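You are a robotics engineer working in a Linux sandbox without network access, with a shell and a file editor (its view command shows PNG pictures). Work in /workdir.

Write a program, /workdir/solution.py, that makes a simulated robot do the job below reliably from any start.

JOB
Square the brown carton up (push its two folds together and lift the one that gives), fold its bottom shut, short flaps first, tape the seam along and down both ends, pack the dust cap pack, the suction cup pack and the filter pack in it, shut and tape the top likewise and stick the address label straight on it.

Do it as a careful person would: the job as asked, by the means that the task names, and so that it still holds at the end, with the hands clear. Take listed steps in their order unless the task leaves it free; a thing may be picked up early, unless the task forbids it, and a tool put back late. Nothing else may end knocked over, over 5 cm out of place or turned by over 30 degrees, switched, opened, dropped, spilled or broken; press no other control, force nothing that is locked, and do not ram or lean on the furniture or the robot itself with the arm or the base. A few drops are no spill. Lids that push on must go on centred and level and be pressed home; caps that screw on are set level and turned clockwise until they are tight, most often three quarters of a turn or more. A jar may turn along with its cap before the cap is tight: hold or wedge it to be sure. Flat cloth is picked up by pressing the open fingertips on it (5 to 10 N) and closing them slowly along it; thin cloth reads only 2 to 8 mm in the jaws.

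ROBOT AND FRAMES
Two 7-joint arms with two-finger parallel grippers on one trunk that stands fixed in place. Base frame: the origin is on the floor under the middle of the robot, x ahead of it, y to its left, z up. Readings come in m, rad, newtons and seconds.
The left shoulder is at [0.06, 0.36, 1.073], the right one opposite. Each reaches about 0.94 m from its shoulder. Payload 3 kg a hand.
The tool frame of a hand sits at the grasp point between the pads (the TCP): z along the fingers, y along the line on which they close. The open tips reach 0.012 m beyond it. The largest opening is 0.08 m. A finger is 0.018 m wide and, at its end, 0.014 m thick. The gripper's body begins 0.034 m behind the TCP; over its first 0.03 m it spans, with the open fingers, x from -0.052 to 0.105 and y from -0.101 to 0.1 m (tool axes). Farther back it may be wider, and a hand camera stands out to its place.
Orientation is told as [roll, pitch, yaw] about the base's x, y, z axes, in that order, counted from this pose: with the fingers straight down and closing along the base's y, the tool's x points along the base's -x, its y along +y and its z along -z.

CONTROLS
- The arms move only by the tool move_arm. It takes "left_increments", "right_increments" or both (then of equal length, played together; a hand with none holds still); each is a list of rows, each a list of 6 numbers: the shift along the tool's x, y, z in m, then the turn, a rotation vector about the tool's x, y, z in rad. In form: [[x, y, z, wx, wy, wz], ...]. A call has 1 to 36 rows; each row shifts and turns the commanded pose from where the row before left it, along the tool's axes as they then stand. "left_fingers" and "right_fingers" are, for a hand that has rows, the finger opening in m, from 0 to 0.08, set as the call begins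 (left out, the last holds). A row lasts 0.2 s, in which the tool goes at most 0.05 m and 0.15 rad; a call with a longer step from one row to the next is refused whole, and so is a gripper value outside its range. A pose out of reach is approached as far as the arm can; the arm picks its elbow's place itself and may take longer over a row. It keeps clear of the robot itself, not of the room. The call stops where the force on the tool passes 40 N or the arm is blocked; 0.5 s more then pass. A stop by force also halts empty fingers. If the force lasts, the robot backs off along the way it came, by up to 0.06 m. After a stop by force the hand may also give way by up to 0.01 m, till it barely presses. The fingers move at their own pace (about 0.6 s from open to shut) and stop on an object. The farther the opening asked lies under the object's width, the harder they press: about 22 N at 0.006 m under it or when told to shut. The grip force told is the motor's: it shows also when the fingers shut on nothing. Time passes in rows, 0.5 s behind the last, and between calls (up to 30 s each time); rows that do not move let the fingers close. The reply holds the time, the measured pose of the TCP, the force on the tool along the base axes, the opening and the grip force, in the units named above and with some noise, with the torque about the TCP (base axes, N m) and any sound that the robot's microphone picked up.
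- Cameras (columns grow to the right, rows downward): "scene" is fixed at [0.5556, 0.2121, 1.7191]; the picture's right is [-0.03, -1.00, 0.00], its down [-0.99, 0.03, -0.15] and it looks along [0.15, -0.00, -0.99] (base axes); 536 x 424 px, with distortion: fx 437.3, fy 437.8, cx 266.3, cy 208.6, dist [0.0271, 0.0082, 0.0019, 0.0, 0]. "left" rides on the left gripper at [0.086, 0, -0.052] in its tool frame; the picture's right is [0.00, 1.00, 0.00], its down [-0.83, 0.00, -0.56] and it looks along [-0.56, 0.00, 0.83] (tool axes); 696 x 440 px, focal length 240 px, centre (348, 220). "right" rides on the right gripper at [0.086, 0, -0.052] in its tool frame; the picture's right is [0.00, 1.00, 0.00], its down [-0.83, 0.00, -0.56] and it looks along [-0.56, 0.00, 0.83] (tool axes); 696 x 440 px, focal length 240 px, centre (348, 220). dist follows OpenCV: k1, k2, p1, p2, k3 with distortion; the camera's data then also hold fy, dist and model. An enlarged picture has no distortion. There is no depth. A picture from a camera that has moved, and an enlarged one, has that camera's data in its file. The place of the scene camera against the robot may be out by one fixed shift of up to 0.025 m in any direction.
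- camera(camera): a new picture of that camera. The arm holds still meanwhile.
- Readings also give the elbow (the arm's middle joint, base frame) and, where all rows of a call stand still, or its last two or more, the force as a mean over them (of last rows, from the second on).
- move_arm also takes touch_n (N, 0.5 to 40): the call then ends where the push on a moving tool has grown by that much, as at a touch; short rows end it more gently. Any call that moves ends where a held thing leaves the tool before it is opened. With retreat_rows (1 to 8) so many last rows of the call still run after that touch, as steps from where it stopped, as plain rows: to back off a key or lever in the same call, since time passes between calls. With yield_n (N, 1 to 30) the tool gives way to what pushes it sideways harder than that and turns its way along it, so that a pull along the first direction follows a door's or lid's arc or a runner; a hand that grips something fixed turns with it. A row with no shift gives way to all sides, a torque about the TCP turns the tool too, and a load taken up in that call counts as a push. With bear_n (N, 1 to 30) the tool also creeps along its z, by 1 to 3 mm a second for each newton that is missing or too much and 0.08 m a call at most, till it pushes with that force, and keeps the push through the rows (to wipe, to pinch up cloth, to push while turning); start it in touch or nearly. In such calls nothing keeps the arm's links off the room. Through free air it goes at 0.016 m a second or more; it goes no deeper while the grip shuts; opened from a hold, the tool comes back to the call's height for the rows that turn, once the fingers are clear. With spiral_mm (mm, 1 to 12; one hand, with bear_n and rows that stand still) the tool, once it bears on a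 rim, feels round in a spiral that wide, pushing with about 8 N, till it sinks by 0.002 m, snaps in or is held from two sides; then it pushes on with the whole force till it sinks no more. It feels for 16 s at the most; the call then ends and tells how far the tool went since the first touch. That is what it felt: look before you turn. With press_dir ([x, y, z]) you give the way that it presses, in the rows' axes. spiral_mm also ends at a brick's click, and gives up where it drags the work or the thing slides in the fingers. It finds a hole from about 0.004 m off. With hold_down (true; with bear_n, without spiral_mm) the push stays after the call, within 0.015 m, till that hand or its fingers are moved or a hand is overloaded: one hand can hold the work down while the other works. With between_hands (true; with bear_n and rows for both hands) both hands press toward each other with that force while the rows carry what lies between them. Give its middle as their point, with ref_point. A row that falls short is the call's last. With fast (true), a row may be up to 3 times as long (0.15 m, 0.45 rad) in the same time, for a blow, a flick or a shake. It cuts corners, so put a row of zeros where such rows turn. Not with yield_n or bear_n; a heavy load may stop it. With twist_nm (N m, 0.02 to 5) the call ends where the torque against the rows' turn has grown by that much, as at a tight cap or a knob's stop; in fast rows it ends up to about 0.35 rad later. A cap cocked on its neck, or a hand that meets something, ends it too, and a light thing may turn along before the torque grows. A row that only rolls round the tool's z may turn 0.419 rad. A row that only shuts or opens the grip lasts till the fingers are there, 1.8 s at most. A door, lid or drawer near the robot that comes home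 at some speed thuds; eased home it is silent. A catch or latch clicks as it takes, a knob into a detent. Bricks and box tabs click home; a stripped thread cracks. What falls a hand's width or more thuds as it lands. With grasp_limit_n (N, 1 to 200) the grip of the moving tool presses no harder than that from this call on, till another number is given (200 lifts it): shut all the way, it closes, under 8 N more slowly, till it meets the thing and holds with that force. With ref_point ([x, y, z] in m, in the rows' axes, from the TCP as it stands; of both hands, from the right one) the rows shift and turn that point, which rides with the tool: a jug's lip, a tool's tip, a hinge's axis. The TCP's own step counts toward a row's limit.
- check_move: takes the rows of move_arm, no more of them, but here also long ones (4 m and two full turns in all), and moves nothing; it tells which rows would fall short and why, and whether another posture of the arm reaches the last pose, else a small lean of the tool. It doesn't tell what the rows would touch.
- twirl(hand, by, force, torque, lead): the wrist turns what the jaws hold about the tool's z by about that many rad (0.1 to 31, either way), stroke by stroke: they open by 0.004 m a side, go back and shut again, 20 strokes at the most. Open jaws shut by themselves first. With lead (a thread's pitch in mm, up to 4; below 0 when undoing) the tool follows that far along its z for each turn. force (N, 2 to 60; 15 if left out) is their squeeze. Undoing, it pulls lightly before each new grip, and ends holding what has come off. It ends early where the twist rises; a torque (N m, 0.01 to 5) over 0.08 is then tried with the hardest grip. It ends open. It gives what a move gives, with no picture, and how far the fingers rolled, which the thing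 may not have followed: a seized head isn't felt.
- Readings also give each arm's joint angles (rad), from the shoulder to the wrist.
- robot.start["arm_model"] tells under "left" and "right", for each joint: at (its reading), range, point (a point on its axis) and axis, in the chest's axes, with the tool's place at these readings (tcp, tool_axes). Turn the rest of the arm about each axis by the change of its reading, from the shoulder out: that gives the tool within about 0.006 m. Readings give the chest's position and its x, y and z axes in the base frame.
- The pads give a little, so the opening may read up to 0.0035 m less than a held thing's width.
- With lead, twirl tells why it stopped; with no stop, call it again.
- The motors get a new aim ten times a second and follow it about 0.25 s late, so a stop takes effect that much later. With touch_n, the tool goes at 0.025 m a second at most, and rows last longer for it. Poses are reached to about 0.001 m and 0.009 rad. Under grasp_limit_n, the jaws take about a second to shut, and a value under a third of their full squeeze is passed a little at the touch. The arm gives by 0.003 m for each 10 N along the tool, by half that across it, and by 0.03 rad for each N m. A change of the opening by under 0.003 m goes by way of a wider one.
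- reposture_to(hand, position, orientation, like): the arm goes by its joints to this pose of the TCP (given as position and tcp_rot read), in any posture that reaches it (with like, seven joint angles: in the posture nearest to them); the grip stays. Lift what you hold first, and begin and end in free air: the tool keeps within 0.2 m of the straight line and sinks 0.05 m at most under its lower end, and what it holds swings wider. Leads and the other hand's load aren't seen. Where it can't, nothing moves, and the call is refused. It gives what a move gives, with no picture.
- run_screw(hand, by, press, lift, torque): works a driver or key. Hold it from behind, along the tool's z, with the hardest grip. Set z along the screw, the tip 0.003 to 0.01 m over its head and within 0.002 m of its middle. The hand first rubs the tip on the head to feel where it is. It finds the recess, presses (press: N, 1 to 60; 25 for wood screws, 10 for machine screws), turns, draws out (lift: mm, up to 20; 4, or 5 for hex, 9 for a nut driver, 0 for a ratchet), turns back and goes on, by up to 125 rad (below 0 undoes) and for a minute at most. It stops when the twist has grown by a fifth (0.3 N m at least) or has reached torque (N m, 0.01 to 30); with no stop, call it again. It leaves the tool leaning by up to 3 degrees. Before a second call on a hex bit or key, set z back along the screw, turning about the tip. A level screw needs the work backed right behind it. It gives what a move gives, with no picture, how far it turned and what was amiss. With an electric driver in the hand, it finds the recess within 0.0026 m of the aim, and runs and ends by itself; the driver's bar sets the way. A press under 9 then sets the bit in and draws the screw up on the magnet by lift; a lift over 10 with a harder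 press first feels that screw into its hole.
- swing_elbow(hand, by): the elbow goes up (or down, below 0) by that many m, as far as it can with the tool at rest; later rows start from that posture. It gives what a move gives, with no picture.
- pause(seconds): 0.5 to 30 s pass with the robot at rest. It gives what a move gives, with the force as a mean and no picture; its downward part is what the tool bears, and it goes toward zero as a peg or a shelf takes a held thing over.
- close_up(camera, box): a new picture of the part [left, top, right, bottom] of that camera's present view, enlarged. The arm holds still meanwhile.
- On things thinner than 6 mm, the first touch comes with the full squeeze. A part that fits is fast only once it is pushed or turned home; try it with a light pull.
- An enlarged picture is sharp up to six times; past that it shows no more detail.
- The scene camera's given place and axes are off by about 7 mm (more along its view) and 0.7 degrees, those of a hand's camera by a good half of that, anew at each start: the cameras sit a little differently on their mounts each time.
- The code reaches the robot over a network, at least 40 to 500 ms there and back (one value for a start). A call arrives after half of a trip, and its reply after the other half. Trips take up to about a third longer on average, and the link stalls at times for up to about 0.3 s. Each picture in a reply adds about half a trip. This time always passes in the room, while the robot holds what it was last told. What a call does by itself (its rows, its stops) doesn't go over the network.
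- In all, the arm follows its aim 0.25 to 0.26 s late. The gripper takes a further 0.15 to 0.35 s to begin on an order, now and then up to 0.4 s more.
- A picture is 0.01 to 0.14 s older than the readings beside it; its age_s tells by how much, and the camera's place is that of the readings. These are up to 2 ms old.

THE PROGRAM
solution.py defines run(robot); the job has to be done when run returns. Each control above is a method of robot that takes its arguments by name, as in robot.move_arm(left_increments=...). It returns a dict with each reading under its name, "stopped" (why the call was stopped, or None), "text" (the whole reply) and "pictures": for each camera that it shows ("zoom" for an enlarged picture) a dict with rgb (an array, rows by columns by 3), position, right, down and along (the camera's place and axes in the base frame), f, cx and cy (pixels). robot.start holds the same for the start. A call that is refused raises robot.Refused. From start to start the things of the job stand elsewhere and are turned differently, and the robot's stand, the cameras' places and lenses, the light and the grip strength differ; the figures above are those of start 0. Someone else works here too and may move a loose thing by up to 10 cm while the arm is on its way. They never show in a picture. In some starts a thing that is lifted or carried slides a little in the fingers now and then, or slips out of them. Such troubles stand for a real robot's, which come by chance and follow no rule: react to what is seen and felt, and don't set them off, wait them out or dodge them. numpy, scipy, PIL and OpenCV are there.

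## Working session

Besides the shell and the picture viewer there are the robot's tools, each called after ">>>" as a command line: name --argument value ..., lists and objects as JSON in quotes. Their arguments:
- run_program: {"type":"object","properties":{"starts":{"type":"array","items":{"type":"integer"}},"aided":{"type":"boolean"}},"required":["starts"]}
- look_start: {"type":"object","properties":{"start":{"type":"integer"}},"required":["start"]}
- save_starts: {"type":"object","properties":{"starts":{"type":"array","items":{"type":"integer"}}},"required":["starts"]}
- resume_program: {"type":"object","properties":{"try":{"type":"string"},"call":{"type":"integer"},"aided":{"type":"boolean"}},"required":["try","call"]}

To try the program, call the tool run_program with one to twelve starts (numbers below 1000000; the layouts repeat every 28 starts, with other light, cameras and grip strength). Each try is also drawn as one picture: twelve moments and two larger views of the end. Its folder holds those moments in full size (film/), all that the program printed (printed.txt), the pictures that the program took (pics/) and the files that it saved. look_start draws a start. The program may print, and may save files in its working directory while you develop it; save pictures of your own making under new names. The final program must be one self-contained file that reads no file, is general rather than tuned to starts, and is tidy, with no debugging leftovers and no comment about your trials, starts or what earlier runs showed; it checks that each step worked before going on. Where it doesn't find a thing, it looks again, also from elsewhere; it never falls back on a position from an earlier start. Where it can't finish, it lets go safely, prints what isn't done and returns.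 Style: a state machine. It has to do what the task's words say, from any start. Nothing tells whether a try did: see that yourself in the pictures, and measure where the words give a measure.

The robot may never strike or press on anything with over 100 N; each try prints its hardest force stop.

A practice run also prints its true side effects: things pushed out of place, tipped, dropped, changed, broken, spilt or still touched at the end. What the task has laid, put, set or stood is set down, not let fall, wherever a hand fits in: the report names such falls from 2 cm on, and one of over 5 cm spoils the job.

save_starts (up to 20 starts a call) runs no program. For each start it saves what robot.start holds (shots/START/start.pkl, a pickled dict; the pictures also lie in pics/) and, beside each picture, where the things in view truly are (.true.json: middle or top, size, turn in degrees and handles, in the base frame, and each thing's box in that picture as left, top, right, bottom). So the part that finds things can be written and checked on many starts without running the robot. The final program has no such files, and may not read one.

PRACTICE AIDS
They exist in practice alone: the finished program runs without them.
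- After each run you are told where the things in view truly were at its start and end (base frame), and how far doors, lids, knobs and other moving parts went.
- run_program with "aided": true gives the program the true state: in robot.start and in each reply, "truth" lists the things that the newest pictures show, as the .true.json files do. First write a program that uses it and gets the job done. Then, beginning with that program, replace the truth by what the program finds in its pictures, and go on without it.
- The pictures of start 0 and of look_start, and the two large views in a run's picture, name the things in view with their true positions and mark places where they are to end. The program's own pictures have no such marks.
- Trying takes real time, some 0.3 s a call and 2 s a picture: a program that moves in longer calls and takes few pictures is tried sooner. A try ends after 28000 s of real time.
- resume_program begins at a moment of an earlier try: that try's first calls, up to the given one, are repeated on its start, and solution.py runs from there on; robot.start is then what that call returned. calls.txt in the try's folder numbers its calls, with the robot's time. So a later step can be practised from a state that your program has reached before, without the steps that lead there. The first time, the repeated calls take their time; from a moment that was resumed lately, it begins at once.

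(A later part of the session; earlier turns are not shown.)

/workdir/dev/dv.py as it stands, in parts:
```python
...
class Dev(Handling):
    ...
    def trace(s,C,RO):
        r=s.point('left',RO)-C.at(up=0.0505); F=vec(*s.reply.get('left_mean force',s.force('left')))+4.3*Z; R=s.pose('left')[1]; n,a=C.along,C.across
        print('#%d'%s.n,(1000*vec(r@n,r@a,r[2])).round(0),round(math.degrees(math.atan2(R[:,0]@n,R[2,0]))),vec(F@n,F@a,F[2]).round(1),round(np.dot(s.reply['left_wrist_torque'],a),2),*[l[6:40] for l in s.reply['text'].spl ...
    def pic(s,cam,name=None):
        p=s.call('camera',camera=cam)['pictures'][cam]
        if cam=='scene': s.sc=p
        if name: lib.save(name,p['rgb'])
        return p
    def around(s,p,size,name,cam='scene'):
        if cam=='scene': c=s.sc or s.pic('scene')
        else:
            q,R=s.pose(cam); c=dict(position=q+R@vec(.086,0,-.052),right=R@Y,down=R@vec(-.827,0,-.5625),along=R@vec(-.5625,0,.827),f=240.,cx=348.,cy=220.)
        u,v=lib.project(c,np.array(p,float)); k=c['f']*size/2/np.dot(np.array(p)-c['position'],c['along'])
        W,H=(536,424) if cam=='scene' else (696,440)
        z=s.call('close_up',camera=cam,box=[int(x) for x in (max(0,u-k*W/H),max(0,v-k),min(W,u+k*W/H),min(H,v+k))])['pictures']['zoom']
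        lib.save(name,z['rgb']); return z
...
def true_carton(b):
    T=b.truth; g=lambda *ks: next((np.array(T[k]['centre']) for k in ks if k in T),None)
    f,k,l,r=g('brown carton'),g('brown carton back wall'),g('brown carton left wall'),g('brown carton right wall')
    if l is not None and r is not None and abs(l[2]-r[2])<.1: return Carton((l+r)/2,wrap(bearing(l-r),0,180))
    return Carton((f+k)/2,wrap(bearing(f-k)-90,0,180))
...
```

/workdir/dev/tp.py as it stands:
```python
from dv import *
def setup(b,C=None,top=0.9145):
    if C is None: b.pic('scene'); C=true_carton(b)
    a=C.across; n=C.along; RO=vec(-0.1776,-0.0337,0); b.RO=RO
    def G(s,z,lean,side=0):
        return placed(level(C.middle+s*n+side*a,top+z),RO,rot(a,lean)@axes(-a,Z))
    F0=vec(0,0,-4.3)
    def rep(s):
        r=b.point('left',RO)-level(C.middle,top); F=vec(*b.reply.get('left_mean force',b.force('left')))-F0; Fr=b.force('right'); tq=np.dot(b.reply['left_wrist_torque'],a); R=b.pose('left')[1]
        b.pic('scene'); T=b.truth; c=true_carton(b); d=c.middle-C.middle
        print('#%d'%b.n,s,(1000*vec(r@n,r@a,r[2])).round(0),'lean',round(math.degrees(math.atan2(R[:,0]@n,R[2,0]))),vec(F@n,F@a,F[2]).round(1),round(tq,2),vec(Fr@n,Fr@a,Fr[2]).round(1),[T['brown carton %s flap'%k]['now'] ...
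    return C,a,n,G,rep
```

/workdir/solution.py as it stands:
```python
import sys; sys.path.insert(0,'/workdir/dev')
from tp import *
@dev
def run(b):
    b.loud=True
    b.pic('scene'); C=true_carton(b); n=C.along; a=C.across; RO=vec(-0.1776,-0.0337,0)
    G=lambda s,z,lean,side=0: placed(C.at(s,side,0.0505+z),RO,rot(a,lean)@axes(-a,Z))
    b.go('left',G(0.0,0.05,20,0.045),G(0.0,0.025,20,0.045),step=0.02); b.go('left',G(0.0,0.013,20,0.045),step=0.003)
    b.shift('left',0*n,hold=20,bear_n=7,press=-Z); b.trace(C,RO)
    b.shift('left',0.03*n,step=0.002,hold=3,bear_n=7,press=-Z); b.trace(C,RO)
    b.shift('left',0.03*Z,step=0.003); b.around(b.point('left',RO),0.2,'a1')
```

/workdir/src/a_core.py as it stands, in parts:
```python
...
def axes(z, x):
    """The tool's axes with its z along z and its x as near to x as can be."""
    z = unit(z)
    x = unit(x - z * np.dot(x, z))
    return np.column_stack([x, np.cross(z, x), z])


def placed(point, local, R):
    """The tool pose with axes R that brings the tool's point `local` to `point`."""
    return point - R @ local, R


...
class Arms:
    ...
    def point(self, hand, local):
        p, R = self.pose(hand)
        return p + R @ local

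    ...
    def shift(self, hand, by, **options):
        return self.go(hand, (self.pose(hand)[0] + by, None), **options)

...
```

```bash
cd /workdir; cat dev/lib.py dev/t1.py dev/mont.py; ls runs | tail -20; ls runs/061_start10 runs/048* runs/051*; cat runs/061_start10/printed.txt
```

```text
import numpy as np, cv2, math
from scipy.spatial.transform import Rotation as Rot
np.set_printoptions(precision=4, suppress=True, linewidth=160)
R0 = np.diag([-1., 1., -1.])
X, Y, Z = np.eye(3)
A = lambda *v: np.array(v, float)
rad = math.radians
def unit(v):
    v = np.asarray(v, float); return v / np.linalg.norm(v)
def rot(axis, deg): return Rot.from_rotvec(unit(axis) * rad(deg)).as_matrix()
def from_rpy(r): return Rot.from_euler('xyz', r).as_matrix() @ R0
def to_rpy(R): return Rot.from_matrix(R @ R0).as_euler('xyz')
def frame(z, x=None, y=None):
    z = unit(z)
    if x is not None:
        x = unit(np.asarray(x, float) - z * np.dot(x, z)); y = np.cross(z, x)
    else:
        y = unit(np.asarray(y, float) - z * np.dot(y, z)); x = np.cross(y, z)
    return np.column_stack([x, y, z])
def down(yaw=0): return rot(Z, yaw) @ R0

class Abort(Exception): pass
def dev(f):
    def run(robot):
        b = Bot(robot, False)
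        try: f(b)
        except Abort: pass
        print('calls', b.n)
    return run
class Bot:
    strict = True
    def __init__(s, robot, verbose=True):
        s.r = robot; s.last = robot.start; s.v = verbose; s.n = 0
        s.cmd = {h: s.pose(h) for h in ('left', 'right')}
        s.truth = {}
        s.note(s.last)
    def note(s, r):
        for t in r.get('truth', []) or []: s.truth[t['name']] = t
    def pose(s, h): return np.array(s.last[h + '_position'], float), from_rpy(s.last[h + '_tcp_rot'])
    def force(s, h): return np.array(s.last[h + '_wrist_force'])
    def gap(s, h): return s.last[h + '_finger_gap']
    def q(s, h): return np.array(s.last[h + '_joint angles'])
    def call(s, name, **kw):
        r = getattr(s.r, name)(**kw); s.n += 1; s.note(r)
        if 'left_position' in r: s.last = r
        return r
    def show(s, tag, hands=('left', 'right')):
        r = s.last
        out = f"[{s.n}] t={r['time_s']} {tag}"
        for h in hands:
            out += f" | {h[0].upper()} p={np.array(r[h+'_position'])} F={r[h+'_wrist_force']} T={r[h+'_wrist_torque']} gap={r[h+'_finger_gap']}"
        extra = [l[:150] for l in r['text'].split('\n') if not l.startswith(('stops so', 'stopped in', 'time_s', 'left_', 'right_', 'chest', 'left joints', 'right joints'))]
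        print(out, r['stopped'] or '', ' '.join(extra))
    def rows(s, h, way, counts):
        p, R = s.cmd[h]; out = []
        for (p1, R1), n in zip(way, counts):
            w = Rot.from_matrix(R.T @ R1).as_rotvec() / n; d = (p1 - p) / n
            for _ in range(n):
                out.append([float(v) for v in np.r_[R.T @ d, w]])
                R = R @ Rot.from_rotvec(w).as_matrix()
            p, R = p1, R1
        return out
    def go(s, left=None, right=None, step=0.04, turn=0.13, lf=None, rf=None, hold=0, tag='', **kw):
        ways = {}
        for h, w in (('left', left), ('right', right)):
            if w is None: continue
            if isinstance(w, tuple): w = [w]
            p, R = s.cmd[h]; full = []
            for p1, R1 in w:
                p = p if p1 is None else np.array(p1, float); R = R if R1 is None else R1
                full.append((p, R))
            ways[h] = full
        m = max(len(w) for w in ways.values()); counts = [1] * m
        for h, w in ways.items():
            w += [w[-1]] * (m - len(w)); p, R = s.cmd[h]
            for i, (p1, R1) in enumerate(w):
                counts[i] = max(counts[i], math.ceil(np.linalg.norm(p1 - p) / step - 1e-6), math.ceil(Rot.from_matrix(R.T @ R1).magnitude() / turn - 1e-6))
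                p, R = p1, R1
        rows = {h: s.rows(h, w, counts) + [[0.] * 6] * hold for h, w in ways.items()}
        N = sum(counts) + hold
        for i in range(0, N, 36):
            a = {h + '_increments': rows[h][i:i + 36] for h in rows}
            if i == 0:
                if lf is not None: a['left_fingers'] = lf
                if rf is not None: a['right_fingers'] = rf
            r = s.call('move_arm', **a, **kw)
            if r['stopped']: break
        for h, w in ways.items():
            p, R = s.pose(h)
            off = np.linalg.norm(p - w[-1][0]); offr = Rot.from_matrix(R.T @ w[-1][1]).magnitude()
            if r['stopped'] or 'bear_n' in kw or 'yield_n' in kw or off > 0.012 or offr > 0.08:
                s.cmd[h] = (p, R)
                if s.v and not r['stopped']: print('   off', h, p - w[-1][0], round(offr, 3))
            else: s.cmd[h] = w[-1]
        if s.v: s.show(tag, list(ways))
        if s.strict and ((r['stopped'] and not ('touch_n' in kw and 'limit' not in r['stopped'])) or 'out of reach' in r['text']):
            s.show('ABORT ' + tag); s.pic('scene', 'zz'); raise Abort()
        return r
    def one(s, h, way, f=None, **kw):
        return s.go(**{h: way, h[0] + 'f': f}, **kw)
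    def by(s, h, d, f=None, **kw):
        return s.one(h, (s.cmd[h][0] + np.array(d, float), None), f, **kw)
    def grip(s, h, f, n=5, **kw):
        return s.one(h, (None, None), f, hold=n - 1, **kw)
    def posture(s, h, p, R, like=None):
        kw = {} if like is None else dict(like=[float(v) for v in like])
        r = s.call('reposture_to', hand=h, position=[float(v) for v in p], orientation=[float(v) for v in to_rpy(R)], **kw)
        s.cmd[h] = s.pose(h)
        if s.v: s.show('posture', [h]); print('    q', s.q(h))
        return r
    def pic(s, cam, name=None):
        p = s.call('camera', camera=cam)['pictures'][cam]
        if name: cv2.imwrite(name + '.png', p['rgb'][:, :, ::-1])
        return p
    def zoom(s, cam, box, name=None):
        p = s.call('close_up', camera=cam, box=[int(v) for v in box])['pictures']['zoom']
        if name: cv2.imwrite(name + '.png', p['rgb'][:, :, ::-1])
        return p
    def around(s, p, size, name=None, cam='scene'):
        c = s.r.start['pictures'].get('scene') if cam == 'scene' else None
        if c is None: c = s.scene if cam == 'scene' else s.handcam(cam)
        u, v = project(c, np.array(p, float)); k = c['f'] * size / 2 / np.dot(np.array(p) - c['position'], c['along'])
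        W, H = (536, 424) if cam == 'scene' else (696, 440)
        return s.zoom(cam, [max(0, u - k * W / H), max(0, v - k), min(W, u + k * W / H), min(H, v + k)], name)
    def handcam(s, h):
        p, R = s.pose(h)
        return dict(position=p + R @ A(.086, 0, -.052), right=R @ Y, down=R @ A(-.827, 0, -.5625), along=R @ A(-.5625, 0, .827), f=240., cx=348., cy=220.)
    def parts(s, key='carton'):
        o = []
        for n, t in s.truth.items():
            if key in n:
                o.append(n.replace('brown carton', '').strip() + ':' + (str(t['now']) if 'now' in t else f"{t.get('centre', t.get('top'))} yaw {t.get('yaw')} tilt {t.get('tilt')}"))
        print('   TRUTH', '; '.join(sorted(o)))

def project(c, P):
    d = np.asarray(P, float) - c['position']
    z = d @ c['along']; x = d @ c['right'] / z; y = d @ c['down'] / z
    if 'dist' in c:
        k1, k2, p1, p2, k3 = c['dist']; r2 = x * x + y * y; g = 1 + r2 * (k1 + r2 * (k2 + r2 * k3))
        x, y = x * g + 2 * p1 * x * y + p2 * (r2 + 2 * x * x), y * g + p1 * (r2 + 2 * y * y) + 2 * p2 * x * y
    return np.stack([c['f'] * x + c['cx'], c.get('fy', c['f']) * y + c['cy']], -1)
def look_pose(target, dist, direction, up):
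    """TCP pose whose hand camera looks along direction at target; the picture's down is -up."""
    a = unit(direction); d = unit(-np.asarray(up, float) + a * np.dot(up, a)); r = np.cross(d, a)
    C = np.column_stack([r, d, a]); T = np.column_stack([Y, unit([-.827, 0, -.5625]), unit([-.5625, 0, .827])])
    R = C @ T.T
    return np.asarray(target, float) - a * dist - R @ A(.086, 0, -.052), R

def ortho(c, origin, ex, ey, size, res=0.0005):
    """The picture redrawn on the plane through origin; columns along ex, rows along ey, origin in the middle."""
    n, m = int(size[0] / res), int(size[1] / res)
    u, v = np.meshgrid((np.arange(n) - n / 2 + .5) * res, (np.arange(m) - m / 2 + .5) * res)
    P = np.asarray(origin, float) + u[..., None] * np.asarray(ex, float) + v[..., None] * np.asarray(ey, float)
    uv = project(c, P).astype(np.float32)
    uv[(P - c['position']) @ c['along'] < 0.01] = -10
    return cv2.remap(c['rgb'], uv[..., 0], uv[..., 1], cv2.INTER_CUBIC)
def grid(im, res, step=0.01, big=5):
    im = im.copy(); m, n = im.shape[:2]; k = step / res
    for i in range(-60, 61):
        col = (255, 255, 0) if i == 0 else (0, 255, 255) if i % big == 0 else (120, 120, 120)
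        o = im.copy()
        cv2.line(o, (int(n / 2 + i * k), 0), (int(n / 2 + i * k), m), col, 1); cv2.line(o, (0, int(m / 2 + i * k)), (n, int(m / 2 + i * k)), col, 1)
        im = cv2.addWeighted(o, .5, im, .5, 0)
    return im
def save(name, im): cv2.imwrite(name + '.png', np.ascontiguousarray(im[:, :, ::-1]))
def load(path):
    import json
    c = {k: np.array(v) if isinstance(v, list) else v for k, v in json.load(open(path + '.json')).items()}
    c['rgb'] = cv2.imread(path + '.png')[:, :, ::-1].copy(); return c
def wrap(a, mid=0, period=360): return (a - mid + period / 2) % period - period / 2 + mid
def movepack(b, name, to, yaw=0):
    t = b.truth[name]; c = np.array(t['centre']); y = wrap(t['yaw'], 45, 180); z = 0.74 + t['size'][2] - 0.016
    b.go(right=[([c[0], c[1], 0.86], down(y)), ([c[0], c[1], z], None)], rf=0.08)
    b.grip('right', 0.0)
    b.go(right=[([c[0], c[1], 0.86], None), ([to[0], to[1], 0.86], down(yaw)), ([to[0], to[1], z + 0.001], None)])
    b.grip('right', 0.08, 3); b.by('right', [0, 0, 0.1])
def ang(b): return ' '.join('%s=%s' % (''.join(w[0] for w in n.split()[2:]), t['now']) for n, t in sorted(b.truth.items()) if 'now' in t and ('flap' in n or 'left' in n))
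import sys; sys.path.insert(0,'/workdir/dev')
from lib import *
import json,glob,pickle
def truth(s):
    T={}
    for f in glob.glob(f'/workdir/shots/{s}/pics/*.true.json'):
        d=json.load(open(f)); d=d if isinstance(d,list) else d.get('things',d)
        for t in d: T[t['name']]=t
    return T
if __name__=='__main__':
  for s in range(8):
    a,b=truth(s),truth(s+28)
    print(s,[(k[:6],(np.array(b[k].get('centre',b[k].get('top')))-a[k].get('centre',a[k].get('top'))).round(3).tolist(),b[k]['yaw']-a[k]['yaw']) for k in ('address label','brown carton inside','filter pack') if k in a and k in b])
  ims=[]
  for s in range(36):
    c=pickle.load(open(f'/workdir/shots/{s}/start.pkl','rb'))['pictures']['scene']; c={k:np.array(v) if isinstance(v,list) else v for k,v in c.items()}
    im=ortho(c,[0.55,0.3,0.74],-Y,-X,(1.2,0.16),0.002); im[40,::4]=(0,255,255); ims.append(im)
  save('/workdir/view/a',np.vstack([np.hstack(ims[i:i+3]) for i in range(0,36,3)]))
import sys, glob, cv2, numpy as np, os
# usage: mont.py cols width files...
cols, w = int(sys.argv[1]), int(sys.argv[2])
fs = sys.argv[3:]
ims = []
for f in fs:
    im = cv2.imread(f); im = cv2.resize(im, (w, int(im.shape[0] * w / im.shape[1])), interpolation=cv2.INTER_AREA if w < im.shape[1] else cv2.INTER_CUBIC)
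    cv2.putText(im, os.path.basename(f)[:-4], (4, 16), 0, 0.55, (0, 255, 255), 2); ims.append(im)
rows = []
for i in range(0, len(ims), cols):
    r = ims[i:i + cols]; h = max(x.shape[0] for x in r)
    r = [np.pad(x, ((0, h - x.shape[0]), (0, 0), (0, 0))) for x in r] + [np.zeros((h, w, 3), np.uint8)] * (cols - len(r))
    rows.append(np.hstack(r))
cv2.imwrite('/workdir/view/a.png', np.vstack(rows))
042_start10
043_start10
044_start10
045_start10
046_start10
047_start10
048_start10
049_start10
050_start10
051_start10
052_start10
053_start10
054_start10
055_start10
056_start10
057_start10
058_start10
059_start10
060_start10
061_start10
runs/048_start10:
a0.png
a1.png
a2.png
calls.txt
film
film.png
pics
printed.txt
solution.py

runs/051_start10:
a1.png
calls.txt
film
film.png
pics
printed.txt
solution.py
zz.png

runs/061_start10:
a1.png
calls.txt
film
film.png
pics
printed.txt
solution.py
#4 [ 0. 47. 11.] 20 [0.6 0.1 6.9] -0.11
#5 [28. 47. 11.] 21 [-0.8 -0.3  7.7] 0.22
calls 7
```

View /workdir/runs/061_start10/a1.png

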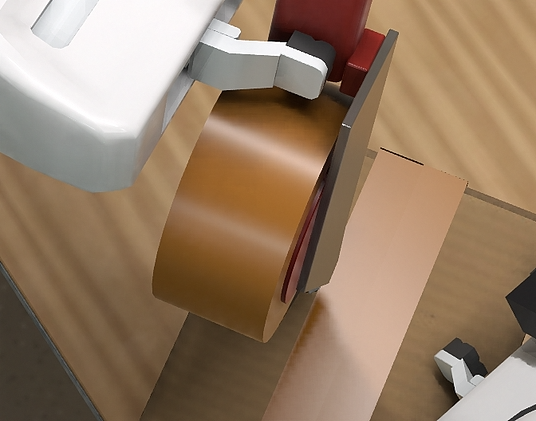

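```bash
cd /workdir; for r in 047 048 049 050 051; do echo "== $r"; cat runs/${r}_start10/solution.py | tail -n +3; cat runs/${r}_start10/printed.txt; done
```

```text
== 047
@dev
def run(b):
    b.pic('scene'); C=true_carton(b); top=0.9145; a=C.across; print(C.middle,C.yaw)
    way=1; n=way*C.along; RO=ROLLER
    def G(s,z,lean,side=0):
        return placed(level(C.middle+s*n+side*a,top+z),RO,rot(a,way*lean)@axes(-a,Z))
    F0=b.force('left')
    def rep(s):
        r=b.point('left',RO)-level(C.middle,top); F=b.force('left')-F0; Fr=b.force('right'); snd=[l[:100] for l in b.reply['text'].split('\n') if 'hear' in l]
        b.pic('scene'); T=b.truth; c=true_carton(b).middle-C.middle
        print('#%d'%b.n,s,vec(r@n,r@a,r[2]),vec(F@n,F@a,F[2]).round(1),round(np.dot(b.reply['left_wrist_torque'],a),2),vec(Fr@n,Fr@a,Fr[2]).round(1),[T['brown carton %s flap'%k]['now'] for k in ('back bottom','front bottom')],vec(c@n,c@a),*snd)
    J=lambda: print(b.reply['left_joint angles'],b.reply['left_elbow'])
    J(); b.go('left',G(0.0,0.05,-10,0.16),turn=0.1); J(); b.call('swing_elbow',hand='left',by=0.3); J()
    b.go('left',G(-0.15,0.04,-15,0.0),turn=0.1); J()
    b.go('left',G(-0.15,-0.05,-15),turn=0.1); print(b.reply['left_joint angles'])
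    b.go('left',G(-0.134,-0.05,-15),hold=8); F0=b.force('left'); rep('near')
    b.go('left',G(-0.124,-0.05,-15),step=0.002)
    b.shift('left',0*n,hold=8,bear_n=4,press=n); rep('press')
    b.shift('left',0.048*Z,step=0.003,bear_n=4,press=n); rep('up')
    s0=(b.point('left',RO)-C.middle)@n
    b.go('left',*[G(-0.114-(-0.114-s0)*cos(t),0.011*sin(t),-15+t/6) for t in sweep(0,90,15)],G(-0.105,0.011,0),step=0.003); rep('edge')
    b.shift('left',0.025*n,step=0.003,hold=3,bear_n=6,press=-Z); rep('on top')
    b.around(C.middle-0.08*n+0.05*Z,0.3,'a1')
    b.shift('right',0.006*Z,step=0.002); b.shift('right',-0.068*a,step=0.01); b.shift('right',-0.004*Z,hold=8,bear_n=12,press=-Z,hold_down=True); rep('aside')
    for i in range(3):
        b.shift('left',0.061*n,step=0.005,bear_n=6,press=-Z); rep('top')
    b.around(C.at(0,0,0.05),0.35,'a2'); b.pic('right','a3'); print(b.reply['left_joint angles'],b.reply['right_joint angles'])
[0.6285 0.168  0.864 ] 33.120687218732
[-0.764, -0.014, 0.393, 2.217, 0.009, 0.937, -0.415] [0.1333, 0.385, 1.3893]
[-0.471, -0.531, 0.269, 2.786, 1.888, 1.401, 0.684] [-0.0118, 0.2995, 1.3886]
#3 left hand  1
[-0.471, -0.529, 0.267, 2.787, 1.888, 1.403, 0.688] [-0.0118, 0.2995, 1.3886]
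[-0.145, -0.611, 0.761, 2.765, 2.621, 0.99, 0.497] [-0.0638, 0.2865, 1.3668]
[-0.264, -0.344, 0.869, 2.81, 2.704, 1.164, 0.206]
#7 near [-0.1332 -0.0014 -0.0498] [0. 0. 0.] -0.07 [-1.5 -1.2 12.5] [90.3, 90.3] [0. 0.]
#10 press [-0.1235 -0.0006 -0.0514] [-3.1 -0.  -0.1] 0.59 [-0.9 -0.4 12.2] [90.3, 90.3] [0. 0.]
#12 up [-0.1188 -0.0004 -0.0015] [ 1.5  0.3 -0.2] -0.02 [ 0.5 -0.8 12.6] [90.3, 90.3] [0. 0.]
#14 edge [-0.115   0.0007  0.0105] [ 0.4  0.3 -1.4] -0.07 [-1.1 -1.  13.2] [90.3, 90.3] [0. 0.]
#15 left hand  (row 1: the arm would meet the robot's body; short by 0.003 m and 0.0 rad)
#16 on top [-0.115   0.0008  0.0105] [ 1.5  0.7 -1.6] -0.06 [-0.6 -2.6 12.7] [90.3, 90.3] [0. 0.]
#21 aside [-0.115   0.0008  0.0105] [ 1.3 -0.  -0.3] -0.08 [-1.2  2.1 12.4] [90.3, 90.3] [ 0.0002 -0.0628]
#23 top [-0.0537  0.0005  0.0023] [-0.2  0.2  6.3] -0.18 [-0.9  3.1 12.8] [90.3, 90.3] [ 0.0002 -0.0628]
#25 top [0.0067 0.0012 0.0024] [ 1.1 -0.3  4.1] -0.16 [-0.   3.1 11.1] [90.3, 90.3] [ 0.0002 -0.0628]
#27 top [0.0685 0.0005 0.0025] [0.2 0.6 7.1] -0.22 [ 1.6  1.  12.7] [90.3, 90.3] [ 0.001  -0.0634]
[-0.435, 0.091, 0.511, 2.265, 2.037, 1.094, 0.656] [0.141, 1.014, 0.628, 1.223, 0.37, 0.756, -1.51]
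calls 29
== 048
@dev
def run(b):
    b.pic('scene'); C=true_carton(b); top=0.9145; a=C.across; print(C.middle,C.yaw)
    way=1; n=way*C.along; RO=ROLLER
    def G(s,z,lean,side=0):
        return placed(level(C.middle+s*n+side*a,top+z),RO,rot(a,way*lean)@axes(-a,Z))
    F0=b.force('left')
    def rep(s):
        r=b.point('left',RO)-level(C.middle,top); F=b.force('left')-F0; Fr=b.force('right')
        b.pic('scene'); T=b.truth; c=true_carton(b).middle-C.middle
        print('#%d'%b.n,s,vec(r@n,r@a,r[2]),vec(F@n,F@a,F[2]).round(1),round(np.dot(b.reply['left_wrist_torque'],a),2),vec(Fr@n,Fr@a,Fr[2]).round(1),[T['brown carton %s flap'%k]['now'] for k in ('back bottom','front bottom')],vec(c@n,c@a))
    b.around(C.middle-0.15*n+0.02*Z,0.2,'a0')
    b.go('left',G(-0.124,-0.05,-15),step=0.002)
    b.shift('left',0*n,hold=12,bear_n=4,press=n); rep('press4')
    b.shift('left',0.012*Z,step=0.003,hold=3,bear_n=4,press=n); rep('up')
    b.around(C.middle-0.15*n+0.02*Z,0.2,'a1')
    b.shift('left',0*n,hold=12,bear_n=6,press=n); rep('press6')
    b.shift('left',0.012*Z,step=0.003,hold=3,bear_n=6,press=n); rep('up')
    b.shift('left',-0.03*n,step=0.003,hold=3); rep('away')
    b.around(C.middle-0.15*n+0.02*Z,0.2,'a2')
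    print(b.reply['text'])
[0.6285 0.168  0.864 ] 33.120687218732
   #4 heard: rip
#5 press4 [-0.1239 -0.0019 -0.0517] [-4.9 -0.   0.2] 0.62 [-0.7 -1.4 12.6] [90.3, 90.3] [0. 0.]
   #6 heard: rip
#7 up [-0.1238 -0.0015 -0.041 ] [-4.2  0.5  0.5] 0.57 [ 1.4 -1.  12.5] [90.3, 90.3] [0. 0.]
#10 press6 [-0.1233 -0.0018 -0.0412] [-5.9  0.4  0.6] 0.87 [-0.4 -1.2 13.1] [90.3, 90.3] [0.0003 0.0004]
#12 up [-0.1227 -0.0013 -0.0297] [-5.7  1.  -0.2] 0.89 [ 0.5 -0.8 12.9] [90.3, 90.3] [0.0007 0.0001]
#14 away [-0.1464 -0.0003 -0.0274] [-0.   0.5  0.5] -0.02 [ 0.3 -1.  12.7] [90.3, 90.3] [0.0003 0.0004]
time_s: 294.0
left_position: [0.4389, 0.0444, 1.0587]
left_tcp_rot: [-1.577, 1.305, 0.571]
left_wrist_force: [0.2, 0.5, -3.9]
left_mean force: [0.27, -0.09, -4.36]
left_wrist_torque: [-0.01, -0.03, 0.0]
left_finger_gap: 0.0219
left_grip_force: 33.8
left_joint angles: [-0.222, -0.408, 0.829, 2.801, 2.684, 1.124, 0.271]
left_elbow: [0.0018, 0.2817, 1.3846]
right_position: [0.6722, 0.1896, 0.928]
right_tcp_rot: [-0.005, -0.819, 1.705]
right_wrist_force: [0.8, -0.7, 12.7]
right_mean force: [0.62, -0.7, 12.69]
right_still pressing with: 13
right_wrist_torque: [0.03, 0.09, -0.03]
right_finger_gap: 0.0496
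right_grip_force: 0.0
right_joint angles: [0.216, 1.018, 0.649, 1.246, 0.34, 0.67, -1.438]
right_elbow: [0.343, -0.2474, 1.1842]
left joints allow a turn about the tool's z of: [4.363, -1.92]
chest position: [-0.0002, -0.0002, 1.0729]
chest axes: [[1.0, 0.0, 0.0002], [0.0, 1.0, 0.0001], [-0.0002, -0.0001, 1.0]]
calls 15
== 049
@dev
def run(b):
    C,a,n,G,rep=setup(b); RO=ROLLER
    b.go('left',G(-0.124,-0.05,-15),step=0.002)
    b.shift('left',0*n,hold=12,bear_n=5.5,press=n); rep('press')
    b.shift('left',0.046*Z,step=0.003,bear_n=5.5,press=n); rep('up')
    s0=(b.point('left',RO)-C.middle)@n
    b.go('left',*[G(-0.112-(-0.112-s0)*cos(t),-0.002+0.012*sin(t),-15) for t in sweep(0,90,15)],G(-0.105,0.010,-15),step=0.003); rep('edge')
    b.shift('left',0.012*n,step=0.003,hold=6,bear_n=9,press=-Z,hold_down=True); rep('on top')
    b.around(C.middle-0.08*n+0.05*Z,0.3,'a1')
    b.shift('right',0.025*Z,step=0.005); rep('lifted'); b.shift('right',-0.065*a,step=0.02); b.shift('right',-0.021*Z,step=0.004); b.shift('right',0*Z,hold=8,bear_n=14,press=-Z,hold_down=True); rep('aside')
    z=(b.point('left',RO))[2]-0.9145
    b.go('left',G(-0.03,z,5),step=0.005,turn=0.03,bear_n=7,press=-Z); rep('top')
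    b.go('left',G(0.04,z,25),step=0.005,turn=0.03,bear_n=7,press=-Z); rep('top')
    b.go('left',G(0.108,z,45),step=0.005,turn=0.03,bear_n=7,press=-Z); rep('top')
    b.around(C.at(0,0,0.05),0.35,'a2'); print(b.reply['left_joint angles'],b.reply['right_joint angles'])
   #3 heard: rip
#4 press [-124.   -2.  -52.] lean -14 [-3.7 -0.   0.5] 0.68 [-0.7 -1.4 12.5] [90.3, 90.3] [0. 0.] 0.0
   #5 heard: rip, rip
#6 up [-117.   -1.   -4.] lean -15 [-0.   0.1  0.5] -0.0 [ 0.3 -1.4 12.6] [90.3, 90.3] [0. 0.] -0.2
#8 edge [-106.    0.    9.] lean -15 [-0.3  0.1  0.1] -0.01 [ 0.4 -1.  11.9] [90.3, 90.3] [0. 0.] -0.2
   #9 heard: rip
#10 on top [-90.  -1.   2.] lean -16 [-0.8  0.1  9. ] -0.58 [-0.5 -0.9 13.9] [90.3, 90.3] [0. 0.] -0.2
#13 lifted [-90.  -1.   2.] lean -16 [-0.3 -1.4  9.8] -0.73 [0.4 0.  0.6] [90.3, 90.3] [ 0. -0.] -0.1
#17 aside [-90.  -2.   2.] lean -16 [-0.  -1.   8.8] -0.75 [ 1.1  1.5 13.2] [90.3, 90.3] [ 0. -1.] -0.4
   #18 heard: rip, rip, rip
#19 top [-34.   1.   2.] lean 6 [-0.9 -0.3 11.7] 0.01 [-0.6 -1.1 13.7] [90.3, 90.3] [ 0. -1.] 0.0
   #20 heard: rip, snap
#24 left hand  (row 24: joint 5, 7 at its end (1 is at the shoulder); short by 0.0 m and 0.017 rad)
#25 left hand  (row 1: joint 5, 7 at its end (1 is at the shoulder); short by 0.001 m and 0.035 rad)
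#26 top [-58.   3.  35.] lean 80 [-0.2 -0.3  0.1] -0.24 [ 0.  -0.1 14.8] [90.3, 90.1] [ 1. -2.] -0.9
#27 left hand  (row 1: joint 5, 7 at its end (1 is at the shoulder); short by 0.004 m and 0.017 rad)
#28 top [-58.   2.  36.] lean 80 [ 0.5 -0.9 -0.2] -0.24 [ 0.  -0.7 14.7] [90.3, 90.1] [ 1. -2.] -0.9
[1.15, 1.278, -1.388, 2.135, 2.857, 1.901, -3.648] [0.124, 1.021, 0.654, 1.23, 0.339, 0.754, -1.489]
calls 29
== 050
@dev
def run(b):
    C,a,n,G,rep=setup(b); RO=b.RO; rep('at')
    b.go('left',G(0.04,0.011,25),step=0.005,turn=0.03,bear_n=7,press=-Z); rep('top')
    b.go('left',G(0.108,0.011,45),step=0.005,turn=0.03,bear_n=7,press=-Z); rep('top')
    b.around(C.at(0,0,0.05),0.35,'a1'); print(b.reply['left_joint angles'],b.reply['right_joint angles'])
    for t in (30,60,90):
        b.go('left',*[G(0.112+0.012*sin(u),-0.003+0.014*cos(u),45+u/9) for u in sweep(t-30,t,10)],step=0.003); rep('edge')
    b.shift('left',0*n,hold=6,bear_n=5,press=-n); rep('press')
    for i in range(3):
        b.shift('left',-0.02*Z,step=0.003,bear_n=5,press=-n); rep('down')
    print(b.reply['left_joint angles']); b.around(C.at(0.1,0,0.0),0.3,'a2')
#2 at [-31.   2.  11.] lean 6 [-0.7 -0.2 11.7] 0.0 [-1.   0.1 13.9] [90.3, 90.3] [0. 0.] 0.0
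   #3 heard: rip, rip, rip
#4 top [36.  2. 11.] lean 26 [-1.5  0.3  9.8] 0.41 [-1.2 -0.9 15.3] [90.3, 90.3] [0. 0.] 0.0
   #5 heard: rip, rip, rip, rip
#6 top [108.  -0.  10.] lean 45 [-0.6 -0.3  6.8] 0.56 [-1.7 -0.3 15. ] [90.3, 90.3] [0. 0.] 0.0
[-0.447, 0.559, 0.426, 1.714, 1.735, 1.049, 1.595] [0.126, 1.021, 0.654, 1.227, 0.339, 0.756, -1.489]
#9 edge [120.   0.   6.] lean 47 [-0.2 -0.3 -0.5] -0.22 [-0.8 -0.5 14.1] [90.3, 90.3] [0. 0.] 0.0
#11 edge [122.  -0.   4.] lean 52 [ 0.4 -0.6 -0.3] -0.23 [-0.9 -0.3 14.4] [90.3, 90.3] [0. 0.] 0.0
#13 edge [126.   1.  -3.] lean 55 [ 2.1 -0.6  1.8] -0.45 [-0.7  0.4 13.8] [90.3, 90.3] [0. 0.] 0.0
   #14 heard: rip
#15 press [126.   0.  -5.] lean 54 [4.2 0.1 1.6] -0.74 [-1.3 -0.2 15.3] [90.3, 90.3] [0. 0.] 0.0
   #16 heard: rip
#17 down [126.   0. -25.] lean 54 [ 5.6 -0.3  1.6] -0.87 [-1.6 -1.3 14.9] [90.3, 90.3] [0. 0.] 0.0
   #18 heard: rip
#19 down [125.   1. -45.] lean 54 [ 4.2 -0.1  0.9] -0.87 [-2.  -0.6 15.8] [90.3, 90.3] [0. 0.] 0.0
#21 down [125.   1. -66.] lean 54 [ 6.  -0.2  0.5] -0.89 [-1.8 -1.3 14.2] [90.3, 90.3] [-0.  0.] -0.1
[-0.424, 0.815, 0.387, 1.532, 1.681, 1.077, 1.684]
calls 22
== 051
@dev
def run(b):
    C,a,n,G,rep=setup(b); RO=b.RO; rep('at')
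    for lean in (50,46,42,38,34,30,26,22):
        s=(b.point('left',RO)-C.middle)@n
        b.go('left',G(s,-0.066,lean),turn=0.02,hold=3,bear_n=4,press=-n); t=b.reply['text']; rep('lean')
        if 'snap' in t: break
    b.shift('left',0.03*n,step=0.005); rep('away')
    b.shift('left',0.12*Z,step=0.02); rep('up')
    b.go('left',G(0.1,0.08,0,0.25))
    b.shift('right',0.03*Z,step=0.005); b.shift('right',0.12*Z-0.05*a); rep('free')
    b.around(C.at(0,0,0.05),0.3,'a1')
    b.go('right',lib.look_pose(C.at(0.11,0,0.01),0.2,unit(-n*0.6+a*0.5-0.7*Z),Z)); b.pic('right','a2')
#2 at [125.   1. -66.] lean 54 [ 5.5 -0.1  0. ] -0.86 [-1.9  0.  12.9] [90.3, 90.3] [0. 0.] 0.0
#4 lean [125.  -1. -64.] lean 51 [ 2.4 -0.  -0. ] -0.63 [-1.5 -1.  13. ] [90.3, 90.3] [-1. -1.] 0.0
#6 lean [125.   0. -66.] lean 46 [1.6 0.1 0.2] -0.64 [-2.4 -0.6 13.2] [90.3, 90.2] [-1. -1.] 0.0
#8 lean [125.   0. -66.] lean 42 [1.5 0.1 0. ] -0.58 [-1.   0.2 12.5] [90.3, 90.2] [-1. -1.] 0.0
   #9 heard: snap
#10 lean [129.   0. -66.] lean 38 [ 3.2 -0.1  1.4] -0.42 [-1.5 -1.  15.9] [90.3, 90.2] [-1. -1.] 0.0
#12 away [156.  -0. -66.] lean 38 [ 0.2 -0.5  1. ] -0.22 [-1.  -0.3 12.6] [90.3, 90.2] [-1. -1.] 0.0
#14 up [158.  -1.  55.] lean 38 [0.4 0.2 0.1] -0.26 [-1.6 -1.4 13.2] [90.3, 90.2] [-1. -1.] 0.0
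#18 free [ 97. 247.  78.] lean 0 [-0.5 -0.   0.6] -0.08 [ 1.2  0.2 -0.5] [90.3, 90.2] [-1. -1.] 0.0
#20 right hand (row 3: the arm is stretched; short by 0.007 m and 0.087 rad)
TROUBLE a pose was out of reach ['right hand out of reach, approached as far as the arm can: row 3 (row 3: the arm is stretched; short by 0.007 m and 0.087 rad)']
#20 at L[0.5478 0.4085 1.1706] F[ 0.4 -1.5 -4.3] T[0.05, -0.03, -0.01] g0.0218 R[0.7426 0.1047 1.054 ] F[0.8 0.5 0.8] T[-0.02, 0.0, 0.0] g0.05
#20  bbf=90.3 btf=1.1 fbf=90.2 lbf=90.0 lw=90.3 rbf=90.0 rtf=0.9 b[0.587, 0.23, 0.864] b[0.671, 0.102, 0.864] l[0.723, 0.227, 0.864] r[0.535, 0.105, 0.864] -147.0 90
calls 21
```

```bash
cd /workdir; for r in 059 060; do echo "== $r"; cat runs/${r}_start10/solution.py | tail -n +3; cat runs/${r}_start10/printed.txt; ls runs/${r}_start10; done; ls runs/04[0-7]*/a*.png runs/03*/a*.png
```

```text
== 059
@dev
def run(b):
    b.loud=True
    b.pic('scene'); C=true_carton(b); n=C.along; a=C.across
    G=lambda s,z,lean,side=0: placed(C.at(s,side,0.0505+z),ROLLER,rot(a,lean)@axes(-a,Z))
    b.around(b.point('left',ROLLER),0.12,'a0')
    for lean,F in ((-15,5),(-25,5),(-35,5),(-10,5)):
        b.go('left',G(-0.14,-0.05,lean),step=0.01,turn=0.06); b.go('left',G(-0.127,-0.05,lean),step=0.003)
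        b.shift('left',0*n,hold=25,bear_n=F,press=n); b.trace(C,ROLLER)
        b.shift('left',0.015*Z,step=0.002,hold=3,bear_n=F,press=n); b.trace(C,ROLLER)
        if 'rip' in b.heard: break
    b.shift('left',-0.03*n,step=0.003); b.around(b.point('left',ROLLER),0.12,'a1')
    if 'rip' not in b.heard:
        b.go('left',G(-0.15,0.04,-15),G(0,0.1,-10,0.2),(vec(0.5,0.4,1.2),down(0))); b.around(b.point('left',ROLLER),0.12,'a2')
#5 [-125.    0.  -52.] -14 [-3.9  0.   0.3] 0.79
#6 [-125.   -0.  -38.] -14 [-4.9  0.   0.2] 0.85
#9 [-125.   -0.  -54.] -24 [-4.1  0.1  0.2] 0.85
#10 [-125.   -1.  -38.] -24 [-4.7 -0.1  0.1] 0.77
#13 [-125.   -1.  -51.] -34 [-4.4 -0.3  0.2] 0.78
#14 [-125.   -0.  -37.] -34 [-4.7 -0.1  0. ] 0.73
#17 [-125.   -1.  -53.] -8 [-3.9 -0.   0.5] 0.8
#18 [-125.   -1.  -39.] -8 [-4.6  0.3  0.3] 0.77
calls 22
a0.png
a1.png
a2.png
calls.txt
film
film.png
pics
printed.txt
solution.py
== 060
@dev
def run(b):
    b.loud=True
    b.pic('scene'); C=true_carton(b); n=C.along; a=C.across
    G=lambda s,z,lean,side=0: placed(C.at(s,side,0.0505+z),ROLLER,rot(a,lean)@axes(-a,Z))
    def done():
        return 'rip' in b.heard
    for z,lean,F in ((-0.02,-15,5),(-0.05,-30,7),(-0.05,-45,8)):
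        b.go('left',G(-0.14,z,lean),step=0.01,turn=0.06); b.go('left',G(-0.127,z,lean),step=0.003)
        b.shift('left',0*n,hold=25,bear_n=F,press=n); b.trace(C,ROLLER)
        b.shift('left',0.008*Z,step=0.002,hold=3,bear_n=F,press=n); b.trace(C,ROLLER)
        if done(): return
    b.go('left',G(-0.145,-0.03,-15),G(-0.145,0.03,-15),step=0.01,turn=0.06)
    for lean,F in ((-10,6),(-10,14)):
        b.go('left',G(-0.1,0.025,lean),step=0.01); b.go('left',G(-0.1,0.012,lean),step=0.003)
        b.shift('left',0*n,hold=20,bear_n=F,press=-Z); b.trace(C,ROLLER)
        b.shift('left',0.01*n,step=0.002,hold=3,bear_n=F,press=-Z); b.trace(C,ROLLER)
        if done(): return
#4 [-125.    1.  -22.] -14 [-4.1 -0.   0.3] 0.8
#5 [-125.    2.  -15.] -14 [-4.8  0.1  0.4] 0.81
#8 [-124.    1.  -54.] -29 [-5.5  0.1  0.5] 0.94
#9 [-123.    1.  -46.] -29 [-6.2  0.2  0.7] 0.99
#12 [-124.   -2.  -53.] -44 [-7.   0.1  0.6] 0.97
#13 [-123.   -2.  -46.] -44 [-8.  -0.   0.2] 1.1
#17 [-98.   0.  10.] -11 [-0.3 -0.1  5.8] -0.35
#18 [-88.   0.  10.] -11 [-0.5 -0.3  5.9] -0.39
#21 [-96.  -3.   9.] -11 [-1.1  0.4 12.9] -0.78
#22 [-86.  -4.   9.] -11 [-1.6 -0.3 13.5] -0.74
calls 22
calls.txt
film
film.png
pics
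printed.txt
solution.py
runs/034_start10/a1.png
runs/034_start10/a2.png
runs/036_start10/a1.png
runs/036_start10/a2.png
runs/036_start10/a3.png
runs/038_start10/a0.png
runs/047_start10/a1.png
runs/047_start10/a2.png
runs/047_start10/a3.png
```

```bash
cd /workdir; python3 dev/mont.py 3 536 runs/048_start10/a0.png runs/048_start10/a1.png runs/048_start10/a2.png runs/059_start10/a0.png runs/059_start10/a1.png runs/059_start10/a2.png runs/036_start10/a1.png runs/036_start10/a2.png runs/036_start10/a3.png
```

```text
(no output)
```

View /workdir/view/a.png

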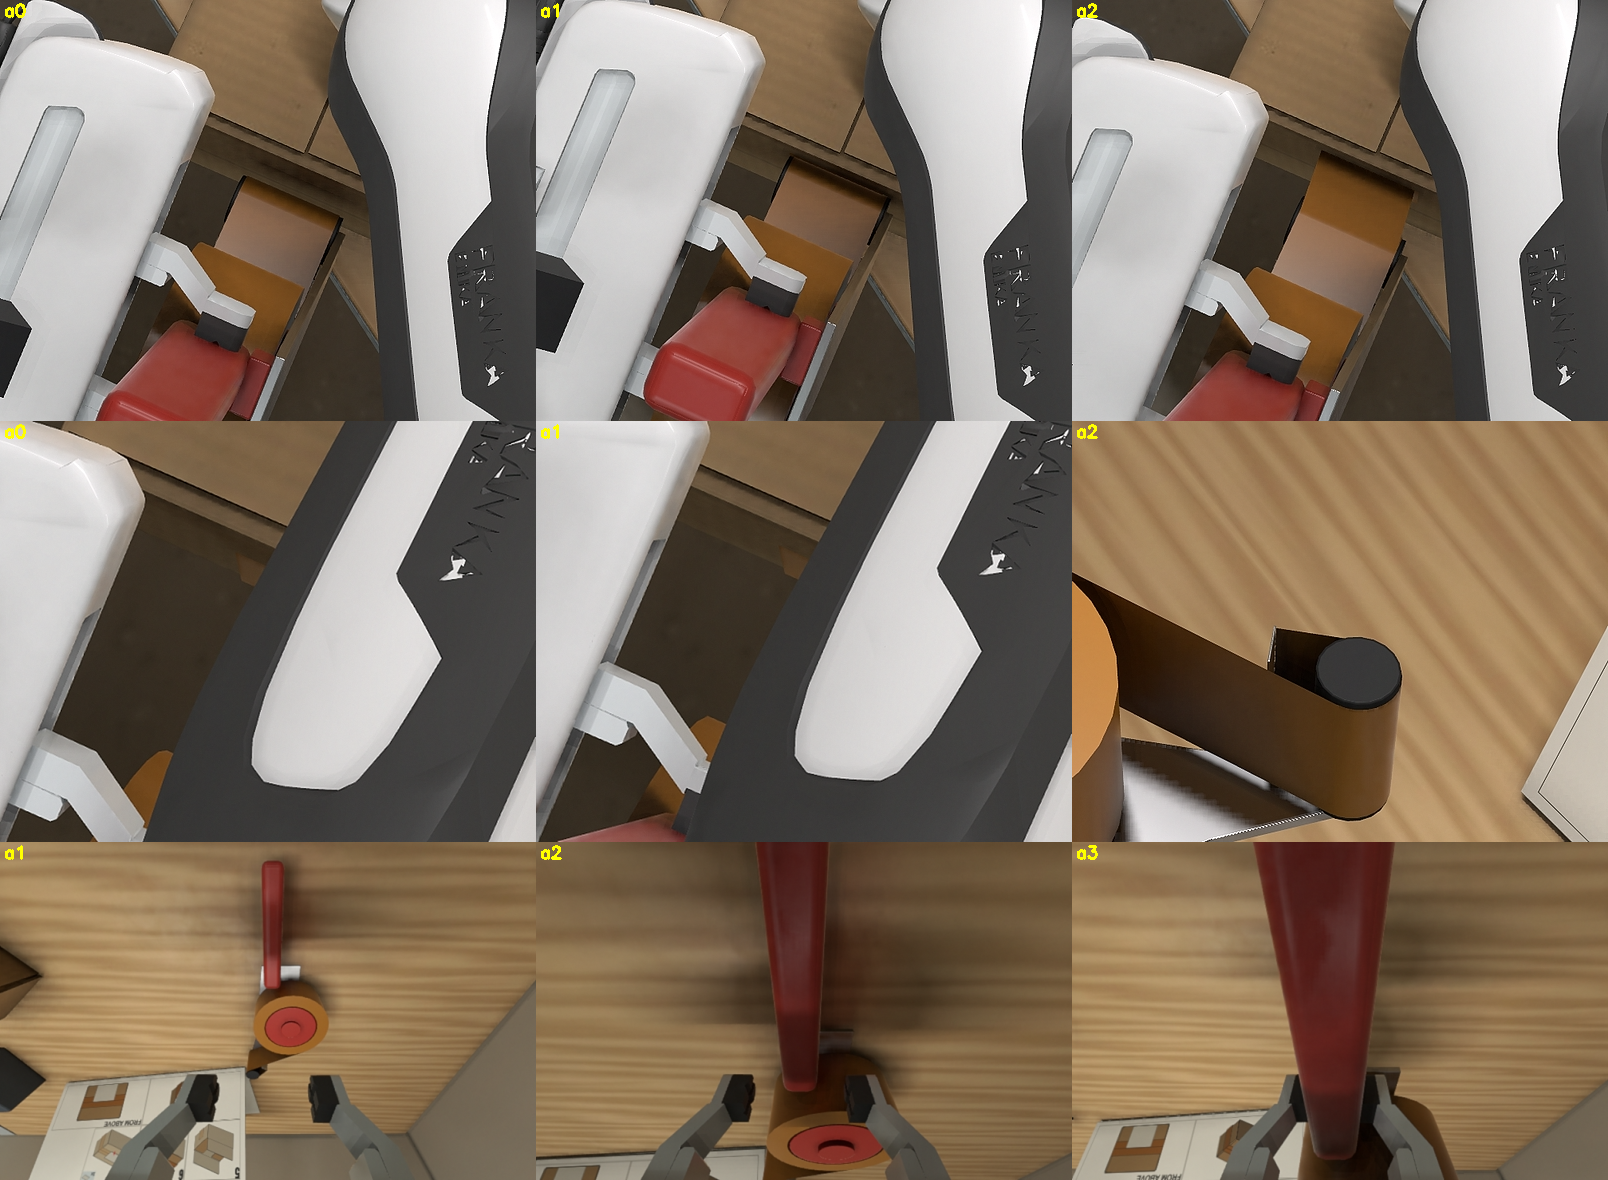

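```bash
cd /workdir; python3 dev/mont.py 3 536 runs/047_start10/a1.png runs/047_start10/a2.png runs/047_start10/a3.png; sed -n 100,135p runs/047_start10/calls.txt | cut -c1-200; echo; sed -n 108,118p runs/048_start10/calls.txt | cut -c1-200
```

```text
100 254.4 s move_arm
101 257.4 s move_arm
102 259.1 s move_arm
103 261.8 s move_arm
104 262.0 s camera
105 269.1 s move_arm
106 270.1 s swing_elbow
107 272.1 s move_arm
108 273.4 s move_arm
109 275.9 s move_arm
110 276.1 s camera
111 278.0 s move_arm
112 280.5 s move_arm
113 280.7 s camera
114 284.8 s move_arm
115 285.0 s camera
116 291.2 s move_arm
117 291.4 s camera
118 292.5 s move_arm
119 292.7 s camera
120 293.0 s close_up
121 294.5 s move_arm
122 296.6 s move_arm
123 299.2 s move_arm
124 299.4 s camera
125 302.8 s move_arm
126 303.0 s camera
127 306.5 s move_arm
128 306.7 s camera
129 310.1 s move_arm
130 310.4 s camera
131 310.7 s close_up
132 311.0 s camera

108 272.8 s move_arm
109 275.3 s move_arm
110 275.4 s camera
111 275.7 s camera
112 276.1 s close_up
113 278.1 s move_arm
114 281.4 s move_arm
115 281.6 s camera
116 283.9 s move_arm
117 284.1 s camera
118 284.4 s close_up
```

View /workdir/view/a.png

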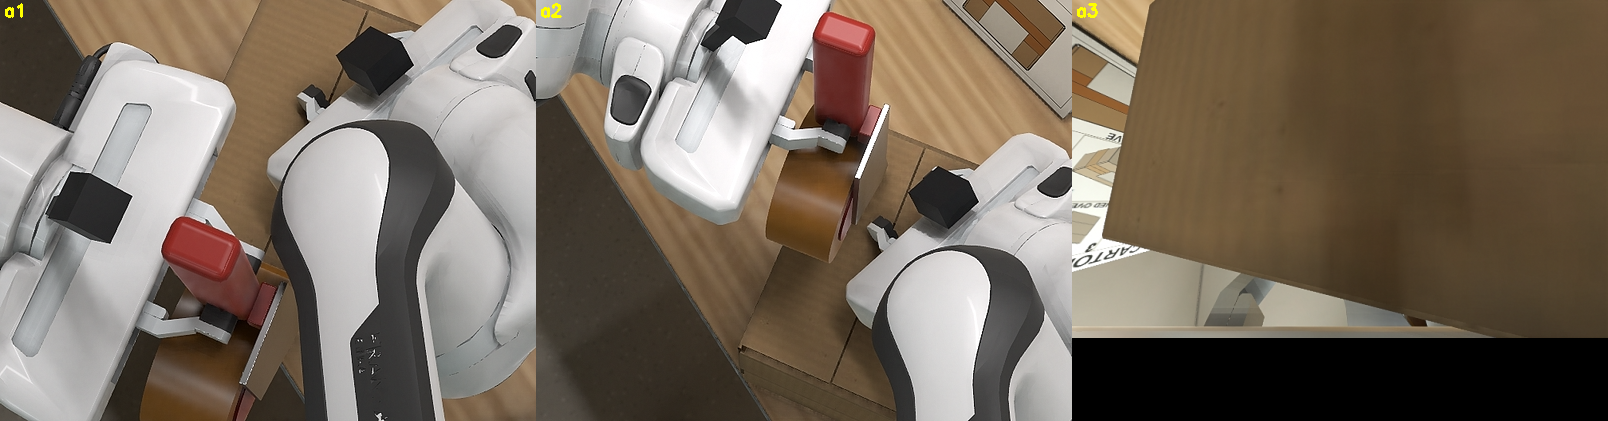

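```bash
cd /workdir; cat > solution.py <<'EOF'
import sys; sys.path.insert(0,'/workdir/dev')
from tp import *
@dev
def run(b):
    b.loud=True
    b.pic('scene'); C=true_carton(b); n=C.along; a=C.across; RO=vec(-0.1776,-0.0337,0)
    G=lambda s,z,lean,side=0: placed(C.at(s,side,0.0505+z),RO,rot(a,lean)@axes(-a,Z))
    b.go('left',G(-0.14,0.04,-15),G(-0.06,0.04,-10,0.045),step=0.02)
    for lean in (0,20,40,55):
        b.go('left',G(-0.04,0.025,lean,0.045),step=0.01,turn=0.06); b.go('left',G(-0.04,0.013,lean,0.045),step=0.003)
        b.shift('left',0*n,hold=20,bear_n=7 if lean<50 else 5.5,press=-Z); b.trace(C,RO)
        if 'rip' in b.heard: break
        b.shift('left',0.02*n,step=0.002,hold=3,bear_n=7 if lean<50 else 5.5,press=-Z); b.trace(C,RO)
        if 'rip' in b.heard: break
        b.shift('left',0.015*Z,step=0.003)
    b.shift('left',0.015*Z+0.03*n,step=0.003); b.around(b.point('left',RO),0.2,'a1')
EOF
```

```text
(no output)
```

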